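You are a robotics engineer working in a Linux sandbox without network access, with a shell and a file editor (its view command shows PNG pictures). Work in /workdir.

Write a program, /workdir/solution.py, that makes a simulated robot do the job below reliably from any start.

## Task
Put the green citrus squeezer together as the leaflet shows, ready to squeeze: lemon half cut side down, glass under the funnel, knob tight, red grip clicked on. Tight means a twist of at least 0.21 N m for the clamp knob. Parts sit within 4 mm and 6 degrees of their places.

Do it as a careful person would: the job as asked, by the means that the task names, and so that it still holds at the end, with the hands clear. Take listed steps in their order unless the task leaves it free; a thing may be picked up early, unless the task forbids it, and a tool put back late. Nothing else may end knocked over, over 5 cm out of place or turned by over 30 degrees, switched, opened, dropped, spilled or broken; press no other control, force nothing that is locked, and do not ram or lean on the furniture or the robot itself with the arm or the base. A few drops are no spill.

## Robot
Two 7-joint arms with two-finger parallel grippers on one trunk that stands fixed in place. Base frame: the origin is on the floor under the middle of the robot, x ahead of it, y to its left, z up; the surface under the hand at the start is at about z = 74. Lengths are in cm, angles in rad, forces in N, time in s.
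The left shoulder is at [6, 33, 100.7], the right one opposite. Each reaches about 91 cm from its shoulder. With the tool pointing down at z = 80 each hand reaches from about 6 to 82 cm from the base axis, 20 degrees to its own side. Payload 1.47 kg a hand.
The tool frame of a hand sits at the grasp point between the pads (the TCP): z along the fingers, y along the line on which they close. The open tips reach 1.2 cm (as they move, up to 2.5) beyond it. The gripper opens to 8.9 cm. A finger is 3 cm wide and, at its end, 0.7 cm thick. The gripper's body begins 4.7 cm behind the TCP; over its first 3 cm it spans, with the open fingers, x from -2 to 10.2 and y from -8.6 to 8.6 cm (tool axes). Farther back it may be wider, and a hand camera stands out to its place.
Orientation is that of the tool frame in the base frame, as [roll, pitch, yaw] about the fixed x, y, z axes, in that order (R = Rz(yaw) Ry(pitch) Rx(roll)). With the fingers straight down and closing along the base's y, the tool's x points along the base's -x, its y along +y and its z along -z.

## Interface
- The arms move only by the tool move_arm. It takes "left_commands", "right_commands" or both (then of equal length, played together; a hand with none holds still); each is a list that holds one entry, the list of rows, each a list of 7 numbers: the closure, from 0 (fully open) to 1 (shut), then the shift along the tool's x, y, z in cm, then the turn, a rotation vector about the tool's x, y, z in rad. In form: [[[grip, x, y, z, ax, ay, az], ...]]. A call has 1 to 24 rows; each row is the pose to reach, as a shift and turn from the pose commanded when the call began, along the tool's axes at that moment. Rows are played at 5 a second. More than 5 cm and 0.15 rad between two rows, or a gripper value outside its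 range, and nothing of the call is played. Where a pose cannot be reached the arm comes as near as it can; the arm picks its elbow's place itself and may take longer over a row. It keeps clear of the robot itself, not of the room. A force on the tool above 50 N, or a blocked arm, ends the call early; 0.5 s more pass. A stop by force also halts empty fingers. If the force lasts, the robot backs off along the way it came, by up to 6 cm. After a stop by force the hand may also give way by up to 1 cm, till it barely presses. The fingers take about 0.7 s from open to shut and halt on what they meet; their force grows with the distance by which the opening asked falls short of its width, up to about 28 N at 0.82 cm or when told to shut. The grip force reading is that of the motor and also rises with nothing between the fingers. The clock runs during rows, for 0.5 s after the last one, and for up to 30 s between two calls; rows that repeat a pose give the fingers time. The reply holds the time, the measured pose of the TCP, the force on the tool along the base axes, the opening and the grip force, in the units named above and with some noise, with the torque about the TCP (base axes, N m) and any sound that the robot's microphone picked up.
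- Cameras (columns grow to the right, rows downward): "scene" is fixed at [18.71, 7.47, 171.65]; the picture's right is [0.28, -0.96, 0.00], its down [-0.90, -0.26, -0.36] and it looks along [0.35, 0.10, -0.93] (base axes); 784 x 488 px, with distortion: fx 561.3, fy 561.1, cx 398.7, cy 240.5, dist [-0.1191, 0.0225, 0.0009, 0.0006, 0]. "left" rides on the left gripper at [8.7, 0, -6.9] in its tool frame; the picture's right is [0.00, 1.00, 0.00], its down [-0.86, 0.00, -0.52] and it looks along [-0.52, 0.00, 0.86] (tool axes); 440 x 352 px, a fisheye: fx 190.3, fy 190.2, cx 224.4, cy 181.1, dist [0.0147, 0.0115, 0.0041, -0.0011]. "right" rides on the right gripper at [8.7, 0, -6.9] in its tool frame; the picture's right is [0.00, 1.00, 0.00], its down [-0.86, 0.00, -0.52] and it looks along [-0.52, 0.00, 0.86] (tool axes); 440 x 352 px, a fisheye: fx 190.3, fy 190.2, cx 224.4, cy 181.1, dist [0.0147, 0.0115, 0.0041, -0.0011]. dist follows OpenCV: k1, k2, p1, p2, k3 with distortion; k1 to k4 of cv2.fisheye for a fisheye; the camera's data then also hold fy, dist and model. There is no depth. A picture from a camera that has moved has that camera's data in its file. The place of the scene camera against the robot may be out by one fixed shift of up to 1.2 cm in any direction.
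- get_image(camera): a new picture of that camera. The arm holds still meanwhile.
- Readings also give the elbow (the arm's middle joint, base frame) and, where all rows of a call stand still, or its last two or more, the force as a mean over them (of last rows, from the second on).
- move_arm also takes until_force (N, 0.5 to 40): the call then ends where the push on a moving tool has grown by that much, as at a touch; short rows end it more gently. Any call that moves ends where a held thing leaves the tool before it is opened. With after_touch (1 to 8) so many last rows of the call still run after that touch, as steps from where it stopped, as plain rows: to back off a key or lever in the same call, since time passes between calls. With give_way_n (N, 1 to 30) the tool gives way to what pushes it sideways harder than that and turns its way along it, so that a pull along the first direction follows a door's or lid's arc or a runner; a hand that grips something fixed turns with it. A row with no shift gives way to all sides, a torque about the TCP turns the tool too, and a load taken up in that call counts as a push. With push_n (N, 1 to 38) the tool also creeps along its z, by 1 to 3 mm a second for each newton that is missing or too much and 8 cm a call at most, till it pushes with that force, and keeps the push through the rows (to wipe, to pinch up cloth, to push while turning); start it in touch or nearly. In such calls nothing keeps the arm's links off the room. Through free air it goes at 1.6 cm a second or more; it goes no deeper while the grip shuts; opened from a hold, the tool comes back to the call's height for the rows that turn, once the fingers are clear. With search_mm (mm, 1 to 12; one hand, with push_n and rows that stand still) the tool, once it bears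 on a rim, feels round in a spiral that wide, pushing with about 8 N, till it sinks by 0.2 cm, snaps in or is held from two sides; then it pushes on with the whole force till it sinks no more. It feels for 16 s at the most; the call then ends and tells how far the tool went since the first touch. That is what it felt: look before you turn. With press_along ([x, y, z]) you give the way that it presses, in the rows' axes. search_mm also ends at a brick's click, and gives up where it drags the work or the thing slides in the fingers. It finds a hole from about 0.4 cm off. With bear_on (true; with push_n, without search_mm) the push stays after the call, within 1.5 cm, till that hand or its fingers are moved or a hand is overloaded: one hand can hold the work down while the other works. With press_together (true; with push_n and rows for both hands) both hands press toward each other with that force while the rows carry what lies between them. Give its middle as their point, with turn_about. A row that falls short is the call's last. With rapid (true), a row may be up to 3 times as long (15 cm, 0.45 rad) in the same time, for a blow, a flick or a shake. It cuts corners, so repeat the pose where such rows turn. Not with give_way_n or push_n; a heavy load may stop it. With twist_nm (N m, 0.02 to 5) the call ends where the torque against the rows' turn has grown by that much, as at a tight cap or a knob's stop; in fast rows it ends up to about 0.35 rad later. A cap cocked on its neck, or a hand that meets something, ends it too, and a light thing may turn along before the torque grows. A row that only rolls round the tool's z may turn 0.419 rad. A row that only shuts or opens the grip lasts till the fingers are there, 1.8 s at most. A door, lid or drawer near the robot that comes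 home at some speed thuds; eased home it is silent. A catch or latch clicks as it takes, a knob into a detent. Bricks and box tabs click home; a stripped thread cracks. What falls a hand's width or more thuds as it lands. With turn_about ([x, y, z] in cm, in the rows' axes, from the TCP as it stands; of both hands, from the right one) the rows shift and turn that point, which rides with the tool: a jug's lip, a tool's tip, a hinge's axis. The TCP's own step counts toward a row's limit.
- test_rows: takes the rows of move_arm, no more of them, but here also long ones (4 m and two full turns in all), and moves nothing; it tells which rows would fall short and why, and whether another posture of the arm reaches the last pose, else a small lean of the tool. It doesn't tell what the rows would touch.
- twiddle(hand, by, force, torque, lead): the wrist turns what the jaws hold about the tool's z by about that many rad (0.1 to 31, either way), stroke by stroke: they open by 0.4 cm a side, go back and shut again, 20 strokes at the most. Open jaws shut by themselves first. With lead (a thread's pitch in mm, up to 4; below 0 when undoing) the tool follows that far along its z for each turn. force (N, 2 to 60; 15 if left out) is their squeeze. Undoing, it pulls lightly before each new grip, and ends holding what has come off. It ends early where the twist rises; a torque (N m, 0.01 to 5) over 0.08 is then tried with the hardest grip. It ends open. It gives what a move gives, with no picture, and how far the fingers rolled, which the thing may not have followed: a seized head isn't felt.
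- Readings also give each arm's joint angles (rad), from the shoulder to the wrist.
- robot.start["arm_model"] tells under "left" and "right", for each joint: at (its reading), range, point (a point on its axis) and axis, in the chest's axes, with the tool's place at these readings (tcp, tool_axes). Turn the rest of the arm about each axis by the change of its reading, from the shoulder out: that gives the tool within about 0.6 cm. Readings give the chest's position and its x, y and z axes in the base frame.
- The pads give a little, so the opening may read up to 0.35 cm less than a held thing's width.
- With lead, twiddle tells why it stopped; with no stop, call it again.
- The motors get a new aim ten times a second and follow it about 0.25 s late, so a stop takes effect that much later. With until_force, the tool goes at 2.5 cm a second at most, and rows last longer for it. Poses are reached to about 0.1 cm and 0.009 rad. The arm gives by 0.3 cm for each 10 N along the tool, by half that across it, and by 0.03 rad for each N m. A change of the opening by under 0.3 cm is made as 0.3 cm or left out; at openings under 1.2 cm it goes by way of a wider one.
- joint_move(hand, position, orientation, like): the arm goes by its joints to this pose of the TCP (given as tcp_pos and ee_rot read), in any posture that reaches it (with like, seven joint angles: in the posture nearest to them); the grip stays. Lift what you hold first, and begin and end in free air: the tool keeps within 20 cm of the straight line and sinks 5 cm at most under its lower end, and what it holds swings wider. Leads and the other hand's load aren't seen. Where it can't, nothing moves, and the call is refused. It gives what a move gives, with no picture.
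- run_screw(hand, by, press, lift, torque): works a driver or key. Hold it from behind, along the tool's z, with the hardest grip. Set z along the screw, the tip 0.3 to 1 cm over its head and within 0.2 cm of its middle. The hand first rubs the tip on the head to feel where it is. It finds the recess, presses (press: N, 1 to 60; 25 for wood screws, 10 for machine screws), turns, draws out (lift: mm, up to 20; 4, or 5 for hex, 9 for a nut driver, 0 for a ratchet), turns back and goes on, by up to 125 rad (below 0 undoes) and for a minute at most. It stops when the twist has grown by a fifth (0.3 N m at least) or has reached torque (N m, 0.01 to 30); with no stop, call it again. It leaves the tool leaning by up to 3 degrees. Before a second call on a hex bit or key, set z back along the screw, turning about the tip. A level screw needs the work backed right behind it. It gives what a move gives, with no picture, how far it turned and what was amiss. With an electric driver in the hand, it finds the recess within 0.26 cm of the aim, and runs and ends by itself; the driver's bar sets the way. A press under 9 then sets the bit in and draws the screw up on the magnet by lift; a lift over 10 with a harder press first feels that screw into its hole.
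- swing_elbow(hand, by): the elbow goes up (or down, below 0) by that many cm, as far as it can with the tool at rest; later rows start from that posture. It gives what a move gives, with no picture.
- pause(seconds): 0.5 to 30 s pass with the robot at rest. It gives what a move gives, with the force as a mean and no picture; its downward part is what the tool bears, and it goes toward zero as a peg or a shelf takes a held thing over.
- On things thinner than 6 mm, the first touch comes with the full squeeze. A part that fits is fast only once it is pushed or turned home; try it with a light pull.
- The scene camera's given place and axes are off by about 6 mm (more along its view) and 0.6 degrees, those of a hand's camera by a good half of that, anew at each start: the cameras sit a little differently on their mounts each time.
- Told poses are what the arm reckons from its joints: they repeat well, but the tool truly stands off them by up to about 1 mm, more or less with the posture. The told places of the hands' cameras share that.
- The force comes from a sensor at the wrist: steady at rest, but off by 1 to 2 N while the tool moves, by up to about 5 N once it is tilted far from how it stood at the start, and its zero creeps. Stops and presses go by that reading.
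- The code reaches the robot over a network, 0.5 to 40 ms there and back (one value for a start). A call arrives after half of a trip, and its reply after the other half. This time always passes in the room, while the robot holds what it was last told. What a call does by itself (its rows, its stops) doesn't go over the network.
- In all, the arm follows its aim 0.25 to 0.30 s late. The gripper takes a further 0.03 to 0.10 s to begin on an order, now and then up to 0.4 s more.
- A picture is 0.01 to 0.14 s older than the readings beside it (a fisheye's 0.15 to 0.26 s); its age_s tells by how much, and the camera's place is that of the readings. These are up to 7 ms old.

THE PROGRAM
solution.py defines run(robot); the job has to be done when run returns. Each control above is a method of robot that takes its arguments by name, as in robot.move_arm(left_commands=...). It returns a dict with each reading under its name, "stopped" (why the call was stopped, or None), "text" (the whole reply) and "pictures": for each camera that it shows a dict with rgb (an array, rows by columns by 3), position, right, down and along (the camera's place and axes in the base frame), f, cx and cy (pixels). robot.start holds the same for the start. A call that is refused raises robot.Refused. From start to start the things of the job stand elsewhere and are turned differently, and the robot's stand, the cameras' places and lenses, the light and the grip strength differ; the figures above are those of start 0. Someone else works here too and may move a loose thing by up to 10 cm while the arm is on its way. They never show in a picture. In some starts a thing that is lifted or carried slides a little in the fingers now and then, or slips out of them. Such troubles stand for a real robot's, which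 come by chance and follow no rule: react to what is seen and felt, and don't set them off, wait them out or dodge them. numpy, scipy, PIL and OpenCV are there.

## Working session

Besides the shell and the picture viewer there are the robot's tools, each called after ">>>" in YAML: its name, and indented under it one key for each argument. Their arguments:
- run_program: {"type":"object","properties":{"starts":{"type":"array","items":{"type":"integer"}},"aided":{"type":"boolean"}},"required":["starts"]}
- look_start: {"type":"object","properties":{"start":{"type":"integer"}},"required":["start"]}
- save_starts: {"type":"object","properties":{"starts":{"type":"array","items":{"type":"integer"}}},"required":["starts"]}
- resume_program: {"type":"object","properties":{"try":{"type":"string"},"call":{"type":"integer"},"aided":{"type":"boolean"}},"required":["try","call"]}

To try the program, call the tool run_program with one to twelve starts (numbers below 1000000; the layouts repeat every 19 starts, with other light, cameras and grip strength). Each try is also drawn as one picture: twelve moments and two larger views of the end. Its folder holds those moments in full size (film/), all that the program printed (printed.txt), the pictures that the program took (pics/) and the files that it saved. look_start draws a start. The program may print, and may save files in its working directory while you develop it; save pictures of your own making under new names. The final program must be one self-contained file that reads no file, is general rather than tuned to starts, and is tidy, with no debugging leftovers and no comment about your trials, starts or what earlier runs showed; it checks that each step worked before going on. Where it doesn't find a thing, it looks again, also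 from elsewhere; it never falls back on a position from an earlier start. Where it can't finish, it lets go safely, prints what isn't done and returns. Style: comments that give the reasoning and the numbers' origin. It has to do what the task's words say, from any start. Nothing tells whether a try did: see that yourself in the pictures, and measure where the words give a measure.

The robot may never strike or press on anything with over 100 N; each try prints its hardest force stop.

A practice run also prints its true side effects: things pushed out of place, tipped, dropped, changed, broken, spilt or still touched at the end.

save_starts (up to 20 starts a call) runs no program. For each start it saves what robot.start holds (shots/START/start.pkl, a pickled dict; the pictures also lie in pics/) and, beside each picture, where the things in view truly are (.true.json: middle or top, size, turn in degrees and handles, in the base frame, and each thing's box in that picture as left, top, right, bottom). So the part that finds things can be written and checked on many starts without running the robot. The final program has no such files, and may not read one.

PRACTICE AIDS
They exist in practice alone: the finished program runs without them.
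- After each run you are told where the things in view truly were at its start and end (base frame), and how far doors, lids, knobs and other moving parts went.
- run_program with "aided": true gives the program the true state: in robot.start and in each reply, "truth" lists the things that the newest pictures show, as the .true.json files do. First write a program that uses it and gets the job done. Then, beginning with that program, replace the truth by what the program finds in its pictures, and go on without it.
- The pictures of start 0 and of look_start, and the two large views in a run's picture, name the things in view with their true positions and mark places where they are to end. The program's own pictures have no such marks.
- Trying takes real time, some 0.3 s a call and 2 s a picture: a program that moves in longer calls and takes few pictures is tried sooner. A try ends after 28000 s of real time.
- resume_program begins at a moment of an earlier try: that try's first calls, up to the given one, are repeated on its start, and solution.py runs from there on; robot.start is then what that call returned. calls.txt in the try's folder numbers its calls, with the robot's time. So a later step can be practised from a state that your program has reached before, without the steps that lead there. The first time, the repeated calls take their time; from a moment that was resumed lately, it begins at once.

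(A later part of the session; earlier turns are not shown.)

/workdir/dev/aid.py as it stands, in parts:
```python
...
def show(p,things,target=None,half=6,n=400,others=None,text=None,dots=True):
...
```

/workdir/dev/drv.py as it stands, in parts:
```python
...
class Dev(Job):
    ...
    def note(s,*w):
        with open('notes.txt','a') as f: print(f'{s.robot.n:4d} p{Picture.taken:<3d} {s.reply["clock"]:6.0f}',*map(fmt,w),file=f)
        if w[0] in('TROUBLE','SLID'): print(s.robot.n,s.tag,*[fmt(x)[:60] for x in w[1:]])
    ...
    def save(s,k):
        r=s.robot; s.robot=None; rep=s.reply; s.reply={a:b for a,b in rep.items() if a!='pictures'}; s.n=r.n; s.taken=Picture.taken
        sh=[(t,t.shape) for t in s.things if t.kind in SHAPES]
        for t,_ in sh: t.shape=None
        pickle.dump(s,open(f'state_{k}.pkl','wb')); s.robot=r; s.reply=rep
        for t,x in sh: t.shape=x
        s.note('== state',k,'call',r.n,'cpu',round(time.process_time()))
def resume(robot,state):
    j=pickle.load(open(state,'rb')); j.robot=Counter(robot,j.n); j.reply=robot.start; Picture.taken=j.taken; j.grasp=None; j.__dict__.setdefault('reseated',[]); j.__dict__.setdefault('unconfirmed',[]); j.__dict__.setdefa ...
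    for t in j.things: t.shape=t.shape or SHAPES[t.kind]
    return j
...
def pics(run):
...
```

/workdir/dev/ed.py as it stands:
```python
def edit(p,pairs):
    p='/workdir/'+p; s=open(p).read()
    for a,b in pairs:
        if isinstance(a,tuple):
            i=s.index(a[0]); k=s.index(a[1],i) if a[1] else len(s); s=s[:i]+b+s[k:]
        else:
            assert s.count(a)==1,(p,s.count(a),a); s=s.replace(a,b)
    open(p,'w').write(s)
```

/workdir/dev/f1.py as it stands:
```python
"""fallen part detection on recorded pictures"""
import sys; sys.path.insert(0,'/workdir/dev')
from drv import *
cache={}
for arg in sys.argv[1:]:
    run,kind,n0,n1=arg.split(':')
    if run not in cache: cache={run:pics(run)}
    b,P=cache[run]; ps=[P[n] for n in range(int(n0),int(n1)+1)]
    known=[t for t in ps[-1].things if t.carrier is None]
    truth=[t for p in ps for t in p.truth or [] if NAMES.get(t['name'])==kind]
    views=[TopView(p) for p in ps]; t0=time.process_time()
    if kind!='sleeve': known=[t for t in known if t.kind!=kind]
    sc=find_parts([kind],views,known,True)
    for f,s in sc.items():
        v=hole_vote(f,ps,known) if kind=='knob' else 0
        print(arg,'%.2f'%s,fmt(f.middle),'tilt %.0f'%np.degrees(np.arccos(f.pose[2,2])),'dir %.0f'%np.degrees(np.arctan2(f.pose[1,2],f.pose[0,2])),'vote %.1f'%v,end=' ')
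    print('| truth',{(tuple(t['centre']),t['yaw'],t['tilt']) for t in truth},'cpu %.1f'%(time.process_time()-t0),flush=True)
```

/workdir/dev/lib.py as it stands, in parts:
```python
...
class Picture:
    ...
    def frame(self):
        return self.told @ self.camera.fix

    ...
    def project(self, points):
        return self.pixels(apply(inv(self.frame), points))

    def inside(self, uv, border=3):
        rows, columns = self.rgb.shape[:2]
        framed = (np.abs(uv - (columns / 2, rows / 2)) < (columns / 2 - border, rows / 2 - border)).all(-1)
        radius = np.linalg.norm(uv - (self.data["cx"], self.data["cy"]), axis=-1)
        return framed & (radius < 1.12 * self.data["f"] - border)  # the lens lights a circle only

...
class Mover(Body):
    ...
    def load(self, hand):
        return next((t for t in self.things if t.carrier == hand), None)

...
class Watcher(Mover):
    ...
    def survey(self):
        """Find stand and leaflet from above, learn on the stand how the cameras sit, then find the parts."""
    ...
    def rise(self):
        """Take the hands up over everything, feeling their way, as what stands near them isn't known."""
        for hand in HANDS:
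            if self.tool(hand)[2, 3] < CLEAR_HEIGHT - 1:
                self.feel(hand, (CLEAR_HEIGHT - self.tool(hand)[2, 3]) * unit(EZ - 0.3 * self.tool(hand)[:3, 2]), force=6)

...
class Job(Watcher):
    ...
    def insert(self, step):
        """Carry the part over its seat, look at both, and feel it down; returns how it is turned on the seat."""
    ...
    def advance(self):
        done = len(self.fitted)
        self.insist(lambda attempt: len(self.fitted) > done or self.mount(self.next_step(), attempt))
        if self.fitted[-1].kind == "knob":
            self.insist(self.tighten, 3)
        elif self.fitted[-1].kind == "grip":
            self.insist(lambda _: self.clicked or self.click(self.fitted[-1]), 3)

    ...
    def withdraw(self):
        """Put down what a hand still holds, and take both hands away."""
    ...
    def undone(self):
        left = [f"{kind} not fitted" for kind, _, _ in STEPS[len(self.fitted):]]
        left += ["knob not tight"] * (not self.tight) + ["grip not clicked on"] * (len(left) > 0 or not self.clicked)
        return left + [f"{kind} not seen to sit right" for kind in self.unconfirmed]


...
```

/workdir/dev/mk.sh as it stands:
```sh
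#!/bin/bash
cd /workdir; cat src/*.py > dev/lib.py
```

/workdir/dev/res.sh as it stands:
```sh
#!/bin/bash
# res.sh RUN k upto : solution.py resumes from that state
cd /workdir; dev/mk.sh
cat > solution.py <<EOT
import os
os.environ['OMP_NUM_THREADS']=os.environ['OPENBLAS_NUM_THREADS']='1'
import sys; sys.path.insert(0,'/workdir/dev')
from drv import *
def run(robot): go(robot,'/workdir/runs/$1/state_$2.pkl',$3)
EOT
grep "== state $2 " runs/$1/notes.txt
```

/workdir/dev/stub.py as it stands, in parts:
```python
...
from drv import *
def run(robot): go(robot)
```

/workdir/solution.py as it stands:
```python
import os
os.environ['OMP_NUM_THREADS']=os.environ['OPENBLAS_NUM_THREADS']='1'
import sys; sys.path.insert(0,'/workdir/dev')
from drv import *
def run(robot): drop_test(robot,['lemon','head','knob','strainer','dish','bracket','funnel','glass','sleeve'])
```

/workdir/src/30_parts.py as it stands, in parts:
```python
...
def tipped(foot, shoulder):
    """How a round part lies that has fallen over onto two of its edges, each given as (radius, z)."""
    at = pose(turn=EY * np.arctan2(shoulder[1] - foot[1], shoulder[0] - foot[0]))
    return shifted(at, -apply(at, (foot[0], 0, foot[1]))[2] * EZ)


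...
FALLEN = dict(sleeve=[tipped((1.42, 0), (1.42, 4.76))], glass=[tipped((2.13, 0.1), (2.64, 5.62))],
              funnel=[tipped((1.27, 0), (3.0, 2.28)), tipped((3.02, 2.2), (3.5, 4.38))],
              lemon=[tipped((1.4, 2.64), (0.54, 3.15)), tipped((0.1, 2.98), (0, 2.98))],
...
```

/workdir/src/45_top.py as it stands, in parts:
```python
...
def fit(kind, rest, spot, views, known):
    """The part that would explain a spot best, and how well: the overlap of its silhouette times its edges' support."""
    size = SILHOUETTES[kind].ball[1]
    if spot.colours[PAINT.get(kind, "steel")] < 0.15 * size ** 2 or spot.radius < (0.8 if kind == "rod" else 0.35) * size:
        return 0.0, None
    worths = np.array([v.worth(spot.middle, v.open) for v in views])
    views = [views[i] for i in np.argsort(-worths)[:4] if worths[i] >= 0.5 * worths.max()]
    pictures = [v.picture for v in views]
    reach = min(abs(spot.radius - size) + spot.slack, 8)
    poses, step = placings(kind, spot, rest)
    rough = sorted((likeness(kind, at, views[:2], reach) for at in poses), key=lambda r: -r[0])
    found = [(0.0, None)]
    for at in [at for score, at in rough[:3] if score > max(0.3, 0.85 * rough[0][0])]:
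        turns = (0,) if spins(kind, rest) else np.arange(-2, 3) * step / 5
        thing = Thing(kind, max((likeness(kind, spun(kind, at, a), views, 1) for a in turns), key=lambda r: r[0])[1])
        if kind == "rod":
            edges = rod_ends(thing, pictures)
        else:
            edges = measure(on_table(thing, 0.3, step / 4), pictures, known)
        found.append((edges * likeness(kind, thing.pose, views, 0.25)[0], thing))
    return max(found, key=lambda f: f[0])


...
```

View /workdir/v/q.png

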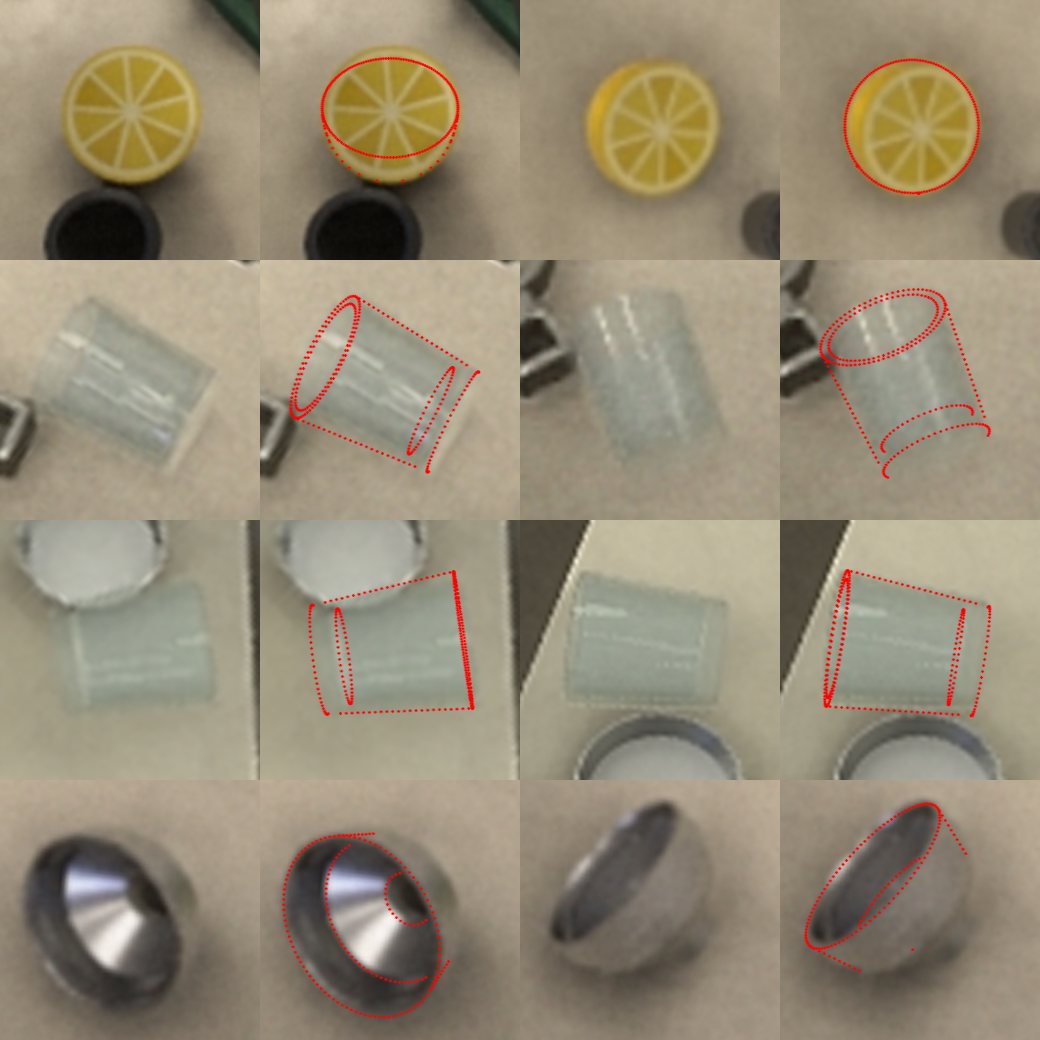

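```bash
cd /workdir && export OMP_NUM_THREADS=1 OPENBLAS_NUM_THREADS=1 && python3 - <<'EOF'
import sys; sys.path.insert(0,'dev')
from ed import edit
edit('src/45_top.py',[
("""    for at in [at for score, at in rough[:3] if score > max(0.3, 0.85 * rough[0][0])]:
""","""    tried = rough if kind == "lemon" else rough[:3]  # its silhouette hardly tells which way it leans
    for at in [at for score, at in tried if score > max(0.3, 0.85 * rough[0][0])]:
""")])
EOF
dev/mk.sh; python3 dev/f1.py 033_start59:lemon:68:70; grep -n "== state [5-7]\|lemon" runs/033_start59/notes.txt | cut -c1-170; sed -n 255,270p runs/033_start59/calls.txt | cut -c1-150
```

```text
033_start59:lemon:68:70 0.61 [51.62 0.18 75.75] tilt 149 dir 151 vote 0.0 | truth {((51.5, 0.3, 75.4), 155.0, 149)} cpu 2.3
2:  67 p22     196 found stand leaflet lemon sleeve sleeve dish grip strainer bracket funnel head knob glass rod other
100: 188 p52     474 == state 5 call 188 cpu 109
105: 199 p55     516   near lemon 0.84 27.53
126: 231 p61     580 == state 6 call 231 cpu 112
127: 234 p61     594 reach lemon left 8 72 [51.11 -13.26 83.43] tilt 7.91
128: 235 p62     594 hover lemon 0.04 [0.72 -0.07 0.00 | -0.0 -0.0 0.0]
130: 235 p62     594 TROUBLE the lemon not where expected None []
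131: 247 p64     638 reach lemon left 8 68 [58.36 -16.98 83.47] tilt 7.79
132: 248 p65     638 hover lemon 0.89 [-0.00 0.16 -0.02 | -0.0 -0.0 -0.0]
137: 255 p65     650 closed lemon 4.53 6.20
141: 262 p67     664 TROUBLE the lemon not where expected None ['thud']
142: 269 p69     687 reach lemon left 8 72 [53.40 -1.18 83.35] tilt 7.96
143: 270 p70     687 hover lemon 0.35 [0.43 -0.29 -0.00 | -0.0 -0.0 0.0]
150: 277 p70     700 closed lemon 4.67 11.80
162: 372 p104    969 == state 7 call 372 cpu 163
255 650.3 s move_arm
256 651.4 s move_arm
257 651.6 s get_image
258 653.6 s move_arm
259 653.8 s get_image
260 659.9 s move_arm
261 662.5 s move_arm
262 663.7 s move_arm
263 669.4 s move_arm
264 673.6 s move_arm
265 673.8 s get_image
266 679.6 s move_arm
267 681.8 s move_arm
268 682.0 s get_image
269 687.2 s move_arm
270 687.4 s get_image
```

```bash
cd /workdir && dev/res.sh 033_start59 6 7
```

```text
 231 p61     580 == state 6 call 231 cpu 112
```

>>> resume_program:
  try: "033_start59"
  call: 262
  aided: true

```text
start 59: the program ran to its end; ended at 920 s after 95 calls; force stops 0; side effects: none; picture: runs/035_start59/film.png
truly, at the start (base frame, cm): squeezer stand middle [48.0, 16.0, 85.8], turned 173.0 degrees; drip dish middle [42.3, 33.7, 74.7], turned 82.0 degrees; juice glass middle [57.2, 32.5, 76.8], turned 146.0 degrees; spacer sleeve middle [56.8, -3.9, 76.4], turned 37.0 degrees; spacer sleeve middle [59.2, 15.4, 76.4], turned -3.0 degrees; funnel bracket middle [55.8, 46.1, 74.9], turned -172.0 degrees; juice funnel middle [67.2, 35.1, 76.2], turned -119.0 degrees; round strainer middle [37.2, -1.5, 74.8], turned -174.0 degrees; small lemon half middle [51.1, -14.3, 75.7], turned 2.0 degrees; squeezer head middle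 [68.2, 16.9, 78.1], turned -22.0 degrees; lever rod middle [66.5, -8.9, 74.7], turned 123.0 degrees; clamp knob middle [34.3, -11.1, 75.0], turned -89.0 degrees; lever grip middle [61.5, 4.3, 75.2], turned -146.0 degrees
truly, at the end (base frame, cm): squeezer stand middle [48.0, 16.0, 85.8], turned 173.0 degrees; drip dish middle [48.2, 17.4, 76.1], turned -106.0 degrees; juice glass middle [48.2, 17.4, 78.5], turned 153.0 degrees; spacer sleeve middle [56.8, -3.9, 76.4], turned 37.0 degrees; spacer sleeve middle [47.3, 11.3, 81.2], turned -15.0 degrees; funnel bracket middle [47.9, 15.7, 84.4], turned 173.0 degrees; juice funnel middle [48.2, 17.5, 84.2], turned -127.0 degrees; round strainer middle [48.4, 17.5, 86.6], turned 74.0 degrees; small lemon half middle [48.2, 17.5, 87.7], turned -62.0 degrees; squeezer head middle [68.2, 16.9, 78.1], turned -22.0 degrees; lever rod middle [66.5, -8.9, 74.7], turned 123.0 degrees; clamp knob middle [34.3, -11.1, 75.0], turned -89.0 degrees; lever grip middle [61.5, 4.3, 75.2], turned -146.0 degrees; crank knob middle [41.2, 60.5, 75.6], turned -90.0 degrees; crown nut middle [50.2, 60.5, 74.8], turned -90.0 degrees; mill paddle middle [40.2, 71.0, 78.7], turned -90.0 degrees
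233 6lemon the lemon not where expected None []
287 6lemon the lemon not where expected None []
['sleeve not fitted', 'head not fitted'] 920.1 cpu 56
```

```bash
cd /workdir && cut -c1-190 runs/035_start59/notes.txt
```

```text
 232 p61     669 reach lemon left 8 8 [51.17 -13.23 83.51] tilt 7.91 cost 1.53
 233 p62     669 hover lemon 0.04 [0.69 0.03 -0.00 | -0.0 -0.0 0.0]
 233 p62     669        true-mine [0.36 14.68 -0.12] yaw 155.0 tilt 149
 233 p62     669 TROUBLE the lemon not where expected None []
 245 p64     711 reach lemon right 21 8 [48.21 2.41 83.74] tilt 35.87 cost 121.57
 246 p65     711 hover lemon 0.62 [-0.06 0.05 0.08 | 1.1 -0.0 1.9]
 246 p65     711        true-mine [-0.04 0.25 -0.26] yaw 155.0 tilt 149
 246 p65     711   near sleeve 0.82 109.93
 246 p65     711   near grip 0.79 89.80
 246 p65     711   near knob 0.63 38.77
 246 p65     711   near rod 0.66 116.36
 246 p65     711   near stand 0.82 119.56
 253 p65     723 closed lemon 4.81 6.50
 257 p67     725 hold 59.72 70.69 [0.09 0.00 0.00 | -0.0 -3.2 -0.0] [-0.05 0.00 -0.09]
 257 p67     725        true-mine [-0.18 0.12 -0.19] yaw 155.0 tilt 149
 261 p67     774      >> move_arm {'stopped': "stopped in row 14 (right hand): the force on the tool changed by as much as was asked; the commanded pose now lies on the row's line, as far al
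 264 p67     780 reach lemon right 19 8 [55.08 -19.47 81.16] tilt 60.22 cost 115.82
 265 p68     780 hover lemon 0.75 [-0.16 0.02 0.14 | 0.2 -0.0 0.3]
 265 p68     780        true-mine [-0.02 0.07 -0.26] yaw -50.0 tilt 149
 265 p68     780   near sleeve 0.88 94.25
 265 p68     780   near grip 0.87 98.23
 265 p68     780   near knob 0.62 35.13
 265 p68     780   near rod 0.54 112.21
 272 p68     791 closed lemon 4.76 7.80
 276 p70     794 hold 75.85 82.62 [-0.25 0.00 0.16 | -0.0 1.1 0.0] [-0.21 0.00 0.20]
 276 p70     794        true-mine [-0.01 0.08 -0.28] yaw -50.0 tilt 149
 280 p70     814      >> move_arm {'stopped': "stopped in row 14 (right hand): the force on the tool changed by as much as was asked; the commanded pose now lies on the row's line, as far al
 286 p70     832 reach lemon left 8 8 [51.95 -14.82 83.48] tilt 8.02 cost 1.54
 287 p71     832 hover lemon 0.38 [0.65 0.33 -0.00 | 0.0 -0.0 -0.0]
 287 p71     832        true-mine [-0.60 1.10 0.21] yaw -69.0 tilt 0
 287 p71     832 TROUBLE the lemon not where expected None []
 298 p73     872 reach lemon left 8 8 [51.75 -13.96 83.52] tilt 8.19 cost 1.53
 299 p74     872 hover lemon 0.87 [-0.06 0.17 -0.02 | -0.0 0.0 -0.0]
 299 p74     872        true-mine [-0.02 -0.02 0.22] yaw -69.0 tilt 0
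 299 p74     872   near sleeve 0.58 105.60
 299 p74     872   near grip 0.00 0.00
 299 p74     872   near knob 0.55 41.35
 299 p74     872   near rod 0.54 150.72
 306 p74     883 closed lemon 4.49 5.90
 310 p76     885 hold 43.26 45.77 [0.03 -0.00 0.00 | 0.0 -2.0 -0.0] [-0.03 -0.00 0.00]
 310 p76     885        true-mine [0.00 -0.01 0.18] yaw -69.0 tilt 0
 313 p77     893 hold 40.84 47.42 [0.05 0.00 0.04 | -0.0 -1.3 0.0] [0.02 0.00 0.04]
 313 p77     893        true-mine [-0.01 0.02 0.14] yaw -62.0 tilt 0
 313 p77     893 stand 0.66 0.71 178.76 [-0.02 0.10 -0.00]
 316 p77     896 lowered 1.03 [-0.10 -0.10 -0.20]
 319 p78     898 seated 1 0.67 [0.06 0.07 0.14] 0.00
 324 p80     910 seated 3 0.72 [0.04 -0.03 0.05] 0.00
 324 p80     910        true-mine [-0.04 -0.00 0.18] yaw -62.0 tilt 2 | stand true-mine [-0.03 -0.01 -0.30] yaw 173.0 tilt 0
 324 p80     910 == state 7 call 324 cpu 56
```

View /workdir/runs/035_start59/film.png

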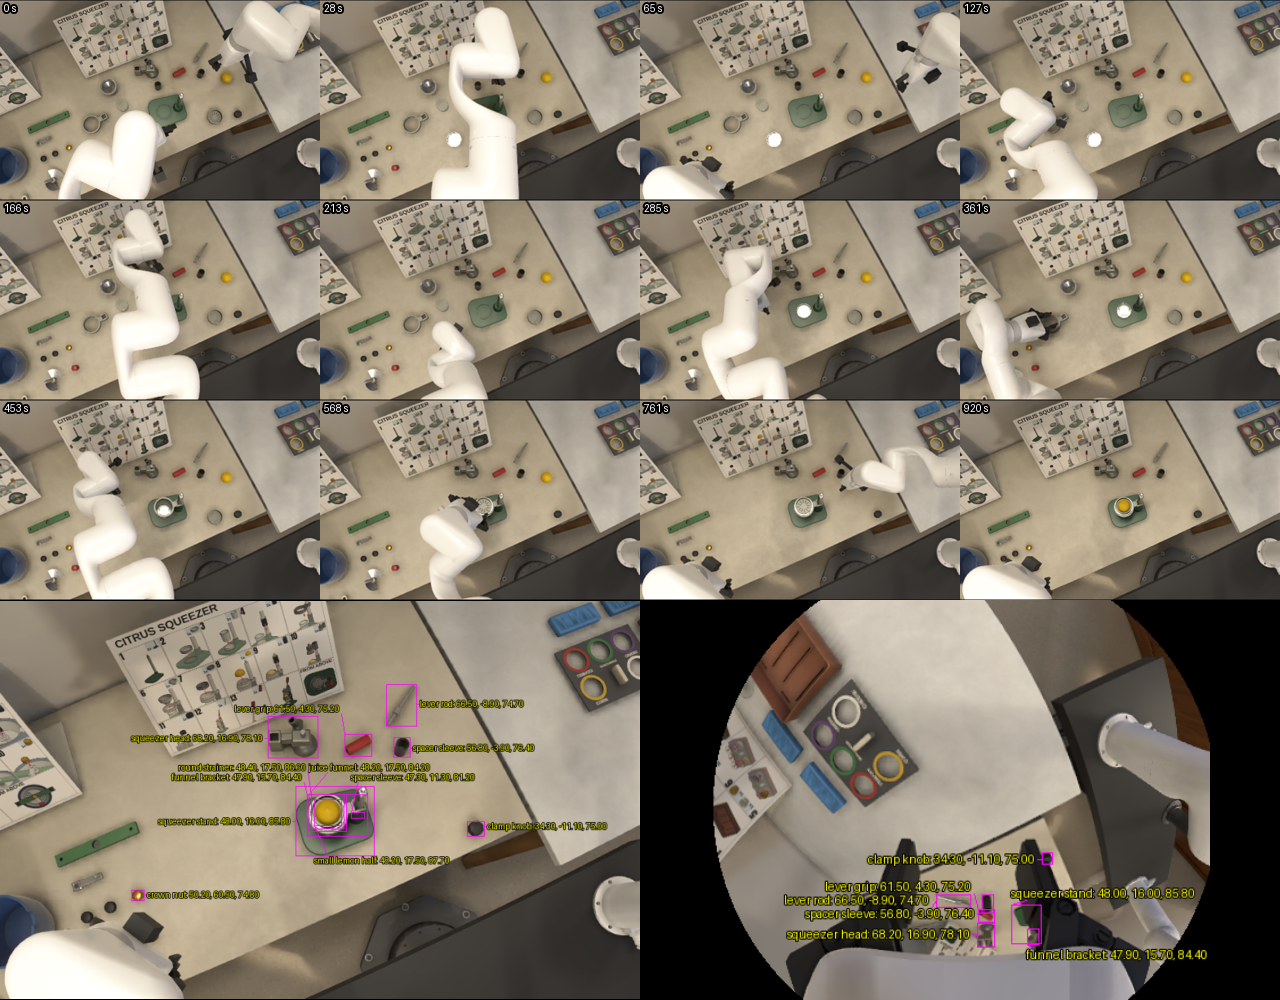

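```bash
cd /workdir && export OMP_NUM_THREADS=1 OPENBLAS_NUM_THREADS=1 && cat dev/c1.py; grep -n "head" runs/034_start62/notes.txt | cut -c1-200; python3 - <<'EOF'
import sys; sys.path.insert(0,'/workdir/dev')
from drv import *
rows=[]
for run,n0,n1 in (('034_start61',29,60),('034_start63',28,60),('034_start62',28,60)):
    b,P=pics(run); ps=[P[n] for n in range(n0,n1) if n in P]
    tr=[t for p in ps[1:] for t in p.truth or [] if 'head' in t['name']]
    if not tr: continue
    print(tr[-1]); c=np.array(tr[-1]['centre']); c[2]=77
    ps=sorted([p for p in ps if p.inside(p.project(c),50)],key=lambda p:np.linalg.norm(p.frame[:3,3]-c))[:4]
    print([round(np.linalg.norm(p.frame[:3,3]-c)) for p in ps],[[k for k,v in P.items() if v is p][0] for p in ps])
    ims=[show(p,[],target=c,half=9,n=300,dots=False) for p in ps]
    rows.append(np.hstack(ims+[ims[0]*0]*(4-len(ims))))
cv2.imwrite('/workdir/v/q.png',np.vstack(rows))
EOF
```

```text
"""crops: c1.py run:frompic:x:y ... (two nearest pictures after frompic)"""
import sys; sys.path.insert(0,'/workdir/dev')
from drv import *
rows=[]
for a in sys.argv[1:]:
    run,n0,n1,x,y=a.split(':'); b,P=pics(run); pt=np.array([float(x),float(y),76])
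    c=[(np.linalg.norm(p.frame[:3,3]-pt),n) for n,p in P.items() if int(n0)<=n<=int(n1) and p.inside(p.project(pt[None]),30)[0] and not p.hidden(pt[None])[0]]
    ims=[]
    for d,n in sorted(c)[:2]:
        p=P[n]; u,v=p.project(pt[None])[0]; h=7*190/d
        im=cv2.warpAffine(p.rgb,np.float32([[100/h,0,100-u*100/h],[0,100/h,100-v*100/h]]),(200,200),flags=cv2.INTER_CUBIC); cv2.putText(im,f'{run[-2:]} p{n} {d:.0f}',(2,12),0,.45,(255,0,0)); ims.append(im)
    rows.append(np.vstack(ims+[np.zeros((200,200,3),np.uint8)]*(2-len(ims))))
cv2.imwrite('/workdir/v/q.png',np.hstack(rows)[...,::-1])
2:  49 p16     148 found stand leaflet sleeve dish sleeve bracket funnel head rod lemon knob strainer grip glass other
7:  54 p17     167   near head 0.71 89.50
16:  89 p25     239 reach head left 23 29 [49.63 -16.39 85.99] tilt 0.23
17:  90 p26     239 hover head 0.61 [-0.00 -0.18 -0.04 | -0.0 -0.0 1.5]
23:  94 p26     247 closed head 2.72 27.70
27:  99 p28     253 DROP head 8 [53.12 -0.04 98.95]
{'name': 'squeezer head', 'centre': [75.3, 16.5, 77.1], 'size': [7.0, 10.5, 8.2], 'yaw': -80.0, 'tilt': 90, 'foot_top_z': [71.6, 82.6]}
[13, 16, 36, 38] [29, 30, 39, 38]
{'name': 'squeezer head', 'centre': [55.0, -0.9, 77.8], 'size': [7.0, 10.5, 8.2], 'yaw': 119.0, 'tilt': 116, 'foot_top_z': [70.5, 85.2]}
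[20, 24, 25, 27] [28, 44, 42, 46]
```

View /workdir/v/q.png

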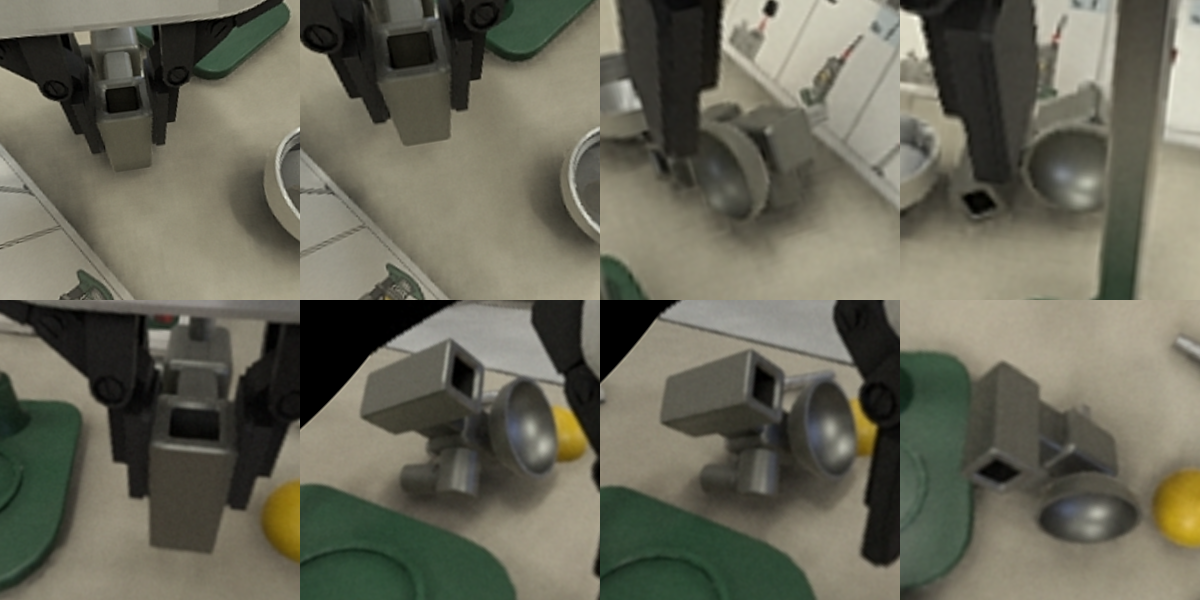

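```bash
cd /workdir && tail -2 runs/034_start60/calls.txt runs/034_start61/calls.txt; sed -n 86,90p runs/026_start45/notes.txt | cut -c1-150; grep "== state" runs/026_start45/notes.txt | tail -2; cat >> dev/drv.py <<'EOF'
def again(robot,state,upto=12):
    """survey afresh from a resumed moment"""
    j=resume(robot,state); j.closure=dict.fromkeys(HANDS,0.0); j.rise(); j.fitted=[]
    st=pickle.load(open(os.path.dirname(state)+'/start.pkl','rb')); pickle.dump(st,open('start.pkl','wb'))
    for c in j.cameras.values(): c.fix=np.eye(4)
    try:
        j.tag='survey'; j.survey(); j.note('found',*[t.kind for t in j.things]); j.save(0)
        for k in range(upto):
            j.tag=f'{k}{STEPS[k][0]}'; j.advance(); j.save(k+1)
        j.withdraw(); print('DONE' if not j.undone() else j.undone()[:2],j.reply['clock'],'cpu',round(time.process_time()))
    except Stuck as e: print('STUCK',j.tag,j.robot.n,e); j.withdraw()
    except Exception: print('CRASH',j.tag,j.robot.n,traceback.format_exc()[-700:])
EOF
cp dev/stub.py solution.py; sed -i "s|go(robot)|again(robot,'/workdir/runs/034_start60/state_0.pkl')|" solution.py; cat solution.py
```

```text
 203 p57     548        true-mine [0.07 -0.01 0.10] yaw 89.0 tilt 0
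 204 p57     551      >> move_arm {'stopped': 'stopped in row 11 (left hand): the held thing left the tool; the commanded pose is now the measured one
 205 p57     552 TROUBLE the funnel not where expected None ['thud']
 258 p79     682 TROUBLE the funnel is nowhere to be seen None ['thud']
 261 p79     699 reach funnel left 2 13 [47.03 28.52 113.46] tilt 0.18
 160 p46     458 == state 3 call 160 cpu 179
 183 p51     504 == state 4 call 183 cpu 179
import os
os.environ['OMP_NUM_THREADS']=os.environ['OPENBLAS_NUM_THREADS']='1'
import sys; sys.path.insert(0,'/workdir/dev')
from drv import *
def run(robot): again(robot,'/workdir/runs/034_start60/state_0.pkl')tail: option used in invalid context -- 2
```

```bash
cd /workdir && tail -n 1 runs/034_start60/calls.txt; tail -n 1 runs/034_start61/calls.txt; cat solution.py | tail -n 2
```

```text
283 664.5 s move_arm
328 784.5 s move_arm
from drv import *
def run(robot): again(robot,'/workdir/runs/034_start60/state_0.pkl')
```

>>> resume_program:
  try: "034_start60"
  call: 283
  aided: true

```text
start 60: the program ran to its end; ended at 3060 s after 684 calls; force stops 0; side effects: none; picture: runs/036_start60/film.png
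truly, at the start (base frame, cm): squeezer stand middle [65.0, 10.2, 85.8], turned -102.0 degrees; drip dish middle [46.9, 1.6, 74.7], turned -159.0 degrees; juice glass middle [73.0, 25.8, 76.8], turned 48.0 degrees; spacer sleeve middle [69.2, 40.8, 76.4], turned 77.0 degrees; spacer sleeve middle [77.9, 5.1, 76.4], turned -6.0 degrees; funnel bracket middle [58.7, 31.1, 74.9], turned -148.0 degrees; juice funnel middle [48.5, 15.7, 76.2], turned 55.0 degrees; round strainer middle [77.7, -6.9, 74.8], turned 9.0 degrees; small lemon half middle [62.4, -8.0, 75.7], turned -30.0 degrees; squeezer head middle [48.5, -9.6, 78.1], turned 67.0 degrees; lever rod middle [76.8, -18.2, 74.7], turned 91.0 degrees; clamp knob middle [47.9, -21.9, 75.0], turned -169.0 degrees; lever grip middle [68.4, -20.3, 75.2], turned -175.0 degrees; crank knob middle [51.2, 50.5, 75.6], turned -90.0 degrees
truly, at the end (base frame, cm): squeezer stand middle [65.0, 10.2, 85.8], turned -102.0 degrees; drip dish middle [63.4, 10.5, 76.1], turned -79.0 degrees; juice glass middle [63.7, 10.6, 78.5], turned 72.0 degrees; spacer sleeve middle [69.2, 40.8, 76.4], turned 77.0 degrees; spacer sleeve middle [69.6, 9.2, 81.2], turned -125.0 degrees; funnel bracket middle [65.3, 10.1, 84.4], turned -102.0 degrees; juice funnel middle [42.0, 25.0, 76.2], turned 19.0 degrees; round strainer middle [83.1, -5.3, 74.8], turned 6.0 degrees; small lemon half middle [63.0, -1.3, 75.7], turned 3.0 degrees; squeezer head middle [46.4, -7.2, 78.1], turned 112.0 degrees; lever rod middle [76.8, -18.2, 74.7], turned 91.0 degrees; clamp knob middle [63.6, -12.4, 75.0], turned -59.0 degrees; lever grip middle [68.4, -20.3, 75.2], turned -175.0 degrees; crank knob middle [51.2, 50.5, 75.6], turned -90.0 degrees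; mill paddle middle [50.2, 61.0, 78.7], turned -90.0 degrees; crown nut middle [60.2, 50.5, 74.8], turned -90.0 degrees
152 0dish the dish not where expected None []
199 1glass the glass not where expected None []
240 1glass the glass not where expected None []
301 2sleeve the sleeve not where expected None ['thud']
319 2sleeve the sleeve has fallen off None ['thud']
381 3bracket the bracket not where expected None []
398 3bracket the bracket has fallen off None []
441 4funnel the funnel not where expected None []
451 4funnel the funnel has fallen off None []
457 4funnel the funnel not where expected None []
600 4funnel the funnel is nowhere to be seen None []
661 4funnel the funnel is nowhere to be seen None []
738 4funnel the funnel is nowhere to be seen None []
738 4funnel the funnel is nowhere to be seen None []
738 4funnel the funnel is nowhere to be seen None []
STUCK 4funnel 738 the funnel is nowhere to be seen
```

```bash
cd /workdir && grep -v "  near\|  twist" runs/036_start60/notes.txt | cut -c1-170 | head -150
```

```text
  90 p30     738 calibrated [0.65 0.72 0.72 0.68 0.66 0.68 0.72 0.74]
 137 p46     887 found stand leaflet lemon sleeve dish strainer bracket funnel sleeve grip knob head rod other
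 137 p46     887 == state 0 call 137 cpu 43
 141 p46     912 reach dish left 7 8 [53.36 5.01 83.00] tilt 0.35 cost 0.86
 142 p47     912 hover dish 0.74 [-0.08 0.06 0.03 | 0.0 -0.0 0.0]
 142 p47     912        true-mine [-0.07 -0.07 0.02] yaw -126.0 tilt 0
 146 p47     921 closed dish 5.92 27.50
 150 p49     924 hold 95.49 98.53 [0.01 0.01 0.01 | -0.0 -0.2 -0.0] [0.00 0.01 0.01]
 150 p49     924        true-mine [-0.07 -0.07 0.10] yaw -126.0 tilt 0
 151 p49     927 DROP dish 9 [58.52 7.82 80.17]
 152 p49     928 TROUBLE the dish not where expected None []
 158 p51     944 reach dish left 3 8 [53.73 6.91 82.60] tilt 30.31 cost 2.07
 159 p52     944 hover dish 0.61 [0.04 -0.77 0.00 | -0.0 0.0 0.0]
 159 p52     944        true-mine [0.12 0.30 1.45] yaw -95.0 tilt 0
 163 p52     952 closed dish 5.95 27.70
 167 p54     955 hold 65.74 76.23 [0.18 0.00 -0.50 | -0.0 6.6 -0.0] [0.49 0.00 -0.45]
 167 p54     955        true-mine [0.22 0.09 1.48] yaw -96.0 tilt 1
 169 p55     958 hold 64.40 72.99 [-0.07 0.00 0.47 | -0.0 -8.0 -0.0] [-0.43 0.00 0.36]
 169 p55     958        true-mine [0.21 0.11 1.43] yaw -77.0 tilt 0
 169 p55     958 stand 0.42 0.73 256.02 [-0.02 -0.12 0.00]
 172 p55     961      >> move_arm {'stopped': "stopped in row 6 (left hand): the force on the tool changed by as much as was asked; the commanded pose now lies on the row
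 172 p55     961 lowered -0.06 [0.30 0.30 0.60]
 175 p56     964 seated 1 0.85 [-0.09 -0.12 0.40] 0.00
 181 p58     982 seated 3 0.69 [-0.10 -0.05 0.05] 0.00
 181 p58     982        true-mine [-0.15 -0.06 -0.01] yaw -79.0 tilt 0 | stand true-mine [-0.03 -0.03 -0.28] yaw -102.0 tilt 0
 181 p58     982 == state 1 call 181 cpu 47
 186 p60     995 reach glass left 16 7 [63.05 32.01 80.80] tilt 59.99 cost 56.03
 187 p61     995 hover glass 0.36 [-0.04 0.08 -0.24 | 1.2 0.0 -0.1]
 187 p61     995        true-mine [-0.06 0.13 0.01] yaw 23.0 tilt 86
 191 p61    1003 closed glass 5.12 28.00
 195 p63    1006 hold 42.85 55.08 [0.26 0.00 -0.18 | -0.0 0.8 0.0] [0.30 0.00 -0.18]
 195 p63    1006        true-mine [0.01 0.04 0.01] yaw 24.0 tilt 86
 196 p63    1010 DROP glass 6 [63.64 21.43 84.73]
 199 p63    1021 TROUBLE the glass not where expected None []
 231 p71    1119 reach glass left 16 7 [59.80 30.58 80.92] tilt 59.59 cost 54.84
 232 p72    1119 hover glass 0.35 [-0.01 -0.00 -0.10 | 1.3 0.0 -0.1]
 232 p72    1119        true-mine [-0.07 0.17 -0.01] yaw 28.0 tilt 86
 236 p72    1127 closed glass 5.12 28.00
 239 p73    1130      >> move_arm {'stopped': 'stopped in row 6 (left hand): the held thing left the tool; the commanded pose is now the measured one', 'stopped in row 6 
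 240 p73    1131 TROUBLE the glass not where expected None []
 246 p75    1147 reach glass left 16 7 [57.99 30.18 80.89] tilt 59.87 cost 55.16
 247 p76    1147 hover glass 0.32 [0.00 -0.20 0.02 | -0.3 0.0 0.0]
 247 p76    1147        true-mine [-0.07 -0.01 0.01] yaw 29.0 tilt 86
 251 p76    1156 closed glass 5.09 27.60
 255 p78    1158 hold 45.25 49.04 [0.27 0.00 -0.16 | -0.1 0.6 0.0] [0.30 0.01 -0.16]
 255 p78    1158        true-mine [-0.06 -0.02 0.00] yaw 29.0 tilt 86
 259 p78    1178      >> move_arm {'stopped': "stopped in row 14 (left hand): the force on the tool changed by as much as was asked; the commanded pose now lies on the ro
 260 p78    1179      >> move_arm {'stopped': "stopped in row 3 (left hand): the force on the tool changed by as much as was asked; the commanded pose now lies on the row
 266 p78    1198 reach glass right 6 10 [52.41 -20.40 86.56] tilt 11.86 cost 0.61
 267 p79    1198 hover glass 0.53 [-0.02 0.06 0.02 | -0.0 0.0 0.0]
 267 p79    1198        true-mine [0.02 -0.06 -0.05] yaw -81.0 tilt 0
 271 p79    1207 closed glass 5.06 27.70
 275 p81    1210 hold 78.89 79.04 [-0.00 0.00 0.01 | 0.0 0.0 0.0] [-0.00 -0.00 0.01]
 275 p81    1210        true-mine [-0.07 -0.03 -0.05] yaw -81.0 tilt 0
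 278 p82    1220 hold 94.66 95.59 [0.01 -0.00 -0.01 | -0.0 0.2 -0.0] [0.02 0.00 -0.01]
 278 p82    1220        true-mine [0.06 0.03 -0.04] yaw 72.0 tilt 0
 278 p82    1220 stand 0.71 0.73 333.30 [-0.01 0.00 -0.00]
 281 p82    1225      >> move_arm {'stopped': "stopped in row 10 (right hand): the force on the tool changed by as much as was asked; the commanded pose now lies on the r
 281 p82    1225 lowered 0.01 [-1.00 -0.30 0.60]
 284 p83    1228 seated 1 0.70 [0.10 0.05 -0.09] 0.00
 284 p83    1228        true-mine [0.05 0.04 -0.04] yaw 72.0 tilt 0 | stand true-mine [-0.03 -0.03 -0.28] yaw -102.0 tilt 0
 284 p83    1228 == state 2 call 284 cpu 58
 287 p83    1240 reach sleeve right 1 8 [75.35 0.42 83.72] tilt 42.28 cost 0.58
 288 p84    1240 hover sleeve 0.86 [0.03 -0.12 0.07 | 0.0 -0.0 0.0]
 288 p84    1240        true-mine [-0.13 0.07 -0.14] yaw -6.0 tilt 0
 292 p84    1248 closed sleeve 2.88 28.00
 296 p86    1251 hold 47.93 48.12 [-0.00 0.00 -0.01 | -0.0 0.3 0.0] [0.01 0.00 -0.01]
 296 p86    1251        true-mine [-0.04 0.00 -0.20] yaw -6.0 tilt 0
 297 p86    1254      >> move_arm {'heard': 'thud'}
 297 p86    1254 DROP sleeve 10 [77.30 4.06 106.92]
 301 p86    1269 TROUBLE the sleeve not where expected None ['thud']
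 301 p86    1269 seated 0 0.00 [0.00 0.00 0.00] 0.00
 311 p88    1307 seated 2 0.18 [0.61 0.42 -0.17] 0.00
 319 p90    1334        true-mine [-0.06 -0.03 -0.03] yaw 104.0 tilt 90 | stand true-mine [-0.03 -0.03 -0.28] yaw -102.0 tilt 0
 319 p90    1334 TROUBLE the sleeve has fallen off None ['thud']
 324 p90    1355 reach sleeve right 9 3 [69.55 -12.55 81.31] tilt 50.02 cost 59.62
 325 p91    1355 hover sleeve 0.77 [-0.01 0.06 -0.07 | 0.5 -0.0 -0.0]
 325 p91    1355        true-mine [0.01 -0.05 -0.05] yaw 104.0 tilt 90
 329 p91    1363 closed sleeve 2.88 27.70
 333 p93    1366 hold 43.79 43.66 [0.03 0.00 -0.03 | -0.0 0.3 0.0] [0.04 0.00 -0.03]
 333 p93    1366        true-mine [0.13 0.05 -0.03] yaw 103.0 tilt 90
 337 p93    1381      >> move_arm {'stopped': "stopped in row 13 (right hand): the force on the tool changed by as much as was asked; the commanded pose now lies on the r
 338 p93    1382      >> move_arm {'stopped': "stopped in row 3 (right hand): the force on the tool changed by as much as was asked; the commanded pose now lies on the ro
 341 p93    1388 reach sleeve right 1 16 [53.45 -25.33 83.61] tilt 41.83 cost 0.43
 342 p94    1388 hover sleeve 0.81 [-0.01 -0.01 0.02 | -0.0 0.0 -0.0]
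 342 p94    1388        true-mine [-0.02 0.01 -0.04] yaw -8.0 tilt 0
 346 p94    1396 closed sleeve 2.88 28.10
 350 p96    1398 hold 48.30 48.49 [-0.01 -0.00 -0.01 | 0.0 0.3 -0.0] [0.00 -0.00 -0.01]
 350 p96    1398        true-mine [-0.06 0.02 0.01] yaw -8.0 tilt 0
 354 p97    1413 hold 47.73 47.61 [-0.01 -0.00 -0.01 | 0.0 0.5 -0.0] [0.01 -0.00 -0.01]
 354 p97    1413        true-mine [0.04 0.02 0.00] yaw -125.0 tilt 0
 354 p97    1413 stand 0.72 0.72 221.07 [0.01 0.02 0.01]
 358 p97    1421      >> move_arm {'stopped': "stopped in row 4 (right hand): the force on the tool changed by as much as was asked; the commanded pose now lies on the ro
 359 p97    1424      >> move_arm {'stopped': "stopped in row 10 (right hand): the force on the tool changed by as much as was asked; the commanded pose now lies on the r
 361 p97    1434      >> move_arm {'stopped': "stopped in row 24 (right hand): the force on the tool changed by as much as was asked; the commanded pose now lies on the r
 361 p97    1434 lowered -0.03 [-3.50 -1.60 2.90]
 364 p98    1437 seated 1 0.78 [-0.12 0.09 0.04] 0.00
 364 p98    1437        true-mine [-0.06 0.09 -0.09] yaw -125.0 tilt 0 | stand true-mine [-0.03 -0.03 -0.28] yaw -102.0 tilt 0
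 364 p98    1437 == state 3 call 364 cpu 64
 367 p98    1453 reach bracket left 10 11 [58.40 31.93 82.11] tilt 39.99 cost 0.96
 368 p99    1453 hover bracket 0.62 [0.48 -0.08 0.00 | 0.0 -0.0 1.1]
 368 p99    1453        true-mine [-0.06 0.00 -0.06] yaw -148.0 tilt 0
 372 p99    1461 closed bracket 2.72 27.50
 376 p101   1464 hold 138.49 150.57 [0.06 -0.00 0.10 | -0.1 1.1 -0.0] [0.05 -0.01 0.03]
 376 p101   1464        true-mine [-0.05 -0.02 -0.06] yaw -148.0 tilt 0
 377 p101   1466 DROP bracket 9 [61.00 27.16 85.95]
 381 p101   1481 TROUBLE the bracket not where expected None []
 381 p101   1481 seated 0 0.00 [0.00 0.00 0.00] 0.00
 390 p103   1514 seated 2 0.16 [-0.53 -0.25 0.16] 0.00
 398 p107   1530        true-mine [0.04 0.00 -0.06] yaw -157.0 tilt 0 | stand true-mine [-0.03 -0.03 -0.28] yaw -102.0 tilt 0
 398 p107   1530 TROUBLE the bracket has fallen off None []
 401 p107   1544 reach bracket left 9 11 [61.95 32.23 82.27] tilt 37.01 cost 1.29
 402 p108   1544 hover bracket 0.61 [-0.03 -0.02 -0.02 | 0.0 -0.0 -0.5]
 402 p108   1544        true-mine [-0.03 0.01 -0.04] yaw -157.0 tilt 0
 406 p108   1552 closed bracket 2.72 28.00
 410 p110   1554 hold 157.29 174.69 [0.01 -0.00 -0.04 | 0.1 0.1 -0.3] [0.01 -0.02 -0.05]
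 410 p110   1554        true-mine [-0.11 0.03 -0.08] yaw -157.0 tilt 0
 415 p111   1572 hold 144.38 162.99 [0.07 -0.00 0.13 | 0.0 1.2 -0.1] [0.06 -0.01 0.05]
 415 p111   1572        true-mine [-0.11 -0.06 0.00] yaw -102.0 tilt 0
 415 p111   1572 stand 0.69 0.72 131.56 [0.03 -0.02 0.01]
 418 p111   1578      >> move_arm {'stopped': "stopped in row 20 (left hand): the force on the tool changed by as much as was asked; the commanded pose now lies on the ro
 420 p111   1585      >> move_arm {'stopped': "stopped in row 6 (left hand): the force on the tool changed by as much as was asked; the commanded pose now lies on the row
 421 p111   1587      >> move_arm {'stopped': "stopped in row 7 (left hand): the force on the tool changed by as much as was asked; the commanded pose now lies on the row
 422 p111   1589      >> move_arm {'stopped': "stopped in row 8 (left hand): the force on the tool changed by as much as was asked; the commanded pose now lies on the row
 423 p111   1591      >> move_arm {'stopped': "stopped in row 4 (left hand): the force on the tool changed by as much as was asked; the commanded pose now lies on the row
 424 p111   1592      >> move_arm {'stopped': "stopped in row 4 (left hand): the force on the tool changed by as much as was asked; the commanded pose now lies on the row
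 424 p111   1592 lowered -0.02 [0.20 -0.40 -0.60]
 427 p112   1595 seated 1 0.63 [-0.04 -0.00 -0.07] 0.00
 427 p112   1595        true-mine [-0.08 -0.06 -0.17] yaw -102.0 tilt 2 | stand true-mine [-0.03 -0.03 -0.28] yaw -102.0 tilt 0
 427 p112   1595 == state 4 call 427 cpu 68
 429 p112   1606 reach funnel left 8 10 [49.96 15.85 86.07] tilt 8.02 cost 0.91
 430 p113   1606 hover funnel 0.69 [-0.08 -0.02 -0.05 | 0.0 -0.0 -0.0]
 430 p113   1606        true-mine [0.05 0.03 0.08] yaw 57.0 tilt 0
 434 p113   1614 closed funnel 7.01 27.50
 438 p115   1617 hold 90.83 91.44 [-0.01 0.00 0.02 | 0.0 -0.0 -0.0] [-0.01 -0.00 0.02]
 438 p115   1617        true-mine [0.05 -0.07 0.01] yaw 57.0 tilt 0
 439 p115   1619 DROP funnel 3 [50.77 15.52 90.14]
 441 p115   1624 TROUBLE the funnel not where expected None []
 441 p115   1624 seated 0 0.00 [0.00 0.00 0.00] 0.00
 447 p117   1637 seated 2 0.28 [0.32 0.37 -0.06] 15.54
 451 p119   1644        true-mine [-0.34 0.33 -0.74] yaw 19.0 tilt 180 | stand true-mine [-0.03 -0.03 -0.28] yaw -102.0 tilt 0
 451 p119   1644 TROUBLE the funnel has fallen off None []
 456 p119   1667 reach funnel right 18 8 [47.48 17.77 81.28] tilt 61.02 cost 54.72
 457 p120   1667 hover funnel 0.34 [-0.07 -0.13 -0.31 | 3.0 -0.0 -0.7]
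 457 p120   1667        true-mine [-0.34 0.33 -0.74] yaw 19.0 tilt 180
 457 p120   1667 TROUBLE the funnel not where expected None []
 600 p172   2356 TROUBLE the funnel is nowhere to be seen None []
 661 p196   2632 TROUBLE the funnel is nowhere to be seen None []
 738 p226   3022 TROUBLE the funnel is nowhere to be seen None []
 738 p226   3022 TROUBLE the funnel is nowhere to be seen None []
```

```bash
cd /workdir && export OMP_NUM_THREADS=1 OPENBLAS_NUM_THREADS=1 && python3 - <<'EOF'
import sys; sys.path.insert(0,'dev')
from ed import edit
edit('src/30_parts.py',[
("""tipped((3.02, 2.2), (3.5, 4.38))],""","""tipped((3.02, 2.2), (3.5, 4.38)), tipped((3.5, 4.38), (0, 4.38))],""")])
EOF
dev/mk.sh; python3 dev/f1.py 036_start60:funnel:118:124; cp dev/stub.py solution.py; grep -h "held thing left" runs/0{24,25,26,28,29,30,31,32,33}_*/notes.txt | wc -l;  grep -A1 "held thing left" runs/0{24,25,26,28,29,30,31,32,33}_*/notes.txt | grep TROUBLE | cut -c1-140
```

```text
036_start60:funnel:118:124 0.32 [42.14 25.01 76.22] tilt 180 dir 110 vote 0.0 | truth {((42.0, 25.0, 76.2), 19.0, 180)} cpu 4.6
7
runs/025_start2/notes.txt- 551 p87    1041 TROUBLE the right hand met something on its way None []
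runs/026_start38/notes.txt-  81 p23     226 TROUBLE the glass not where expected None []
runs/026_start38/notes.txt- 191 p51     401 TROUBLE the lemon not where expected None []
runs/026_start45/notes.txt- 205 p57     552 TROUBLE the funnel not where expected None ['thud']
runs/028_start54/notes.txt- 242 p60     621 TROUBLE the strainer not where expected None []
runs/033_start59/notes.txt- 262 p67     664 TROUBLE the lemon not where expected None ['thud']grep: runs/032_*/notes.txt: No such file or directory
grep: runs/032_*/notes.txt: No such file or directory
```

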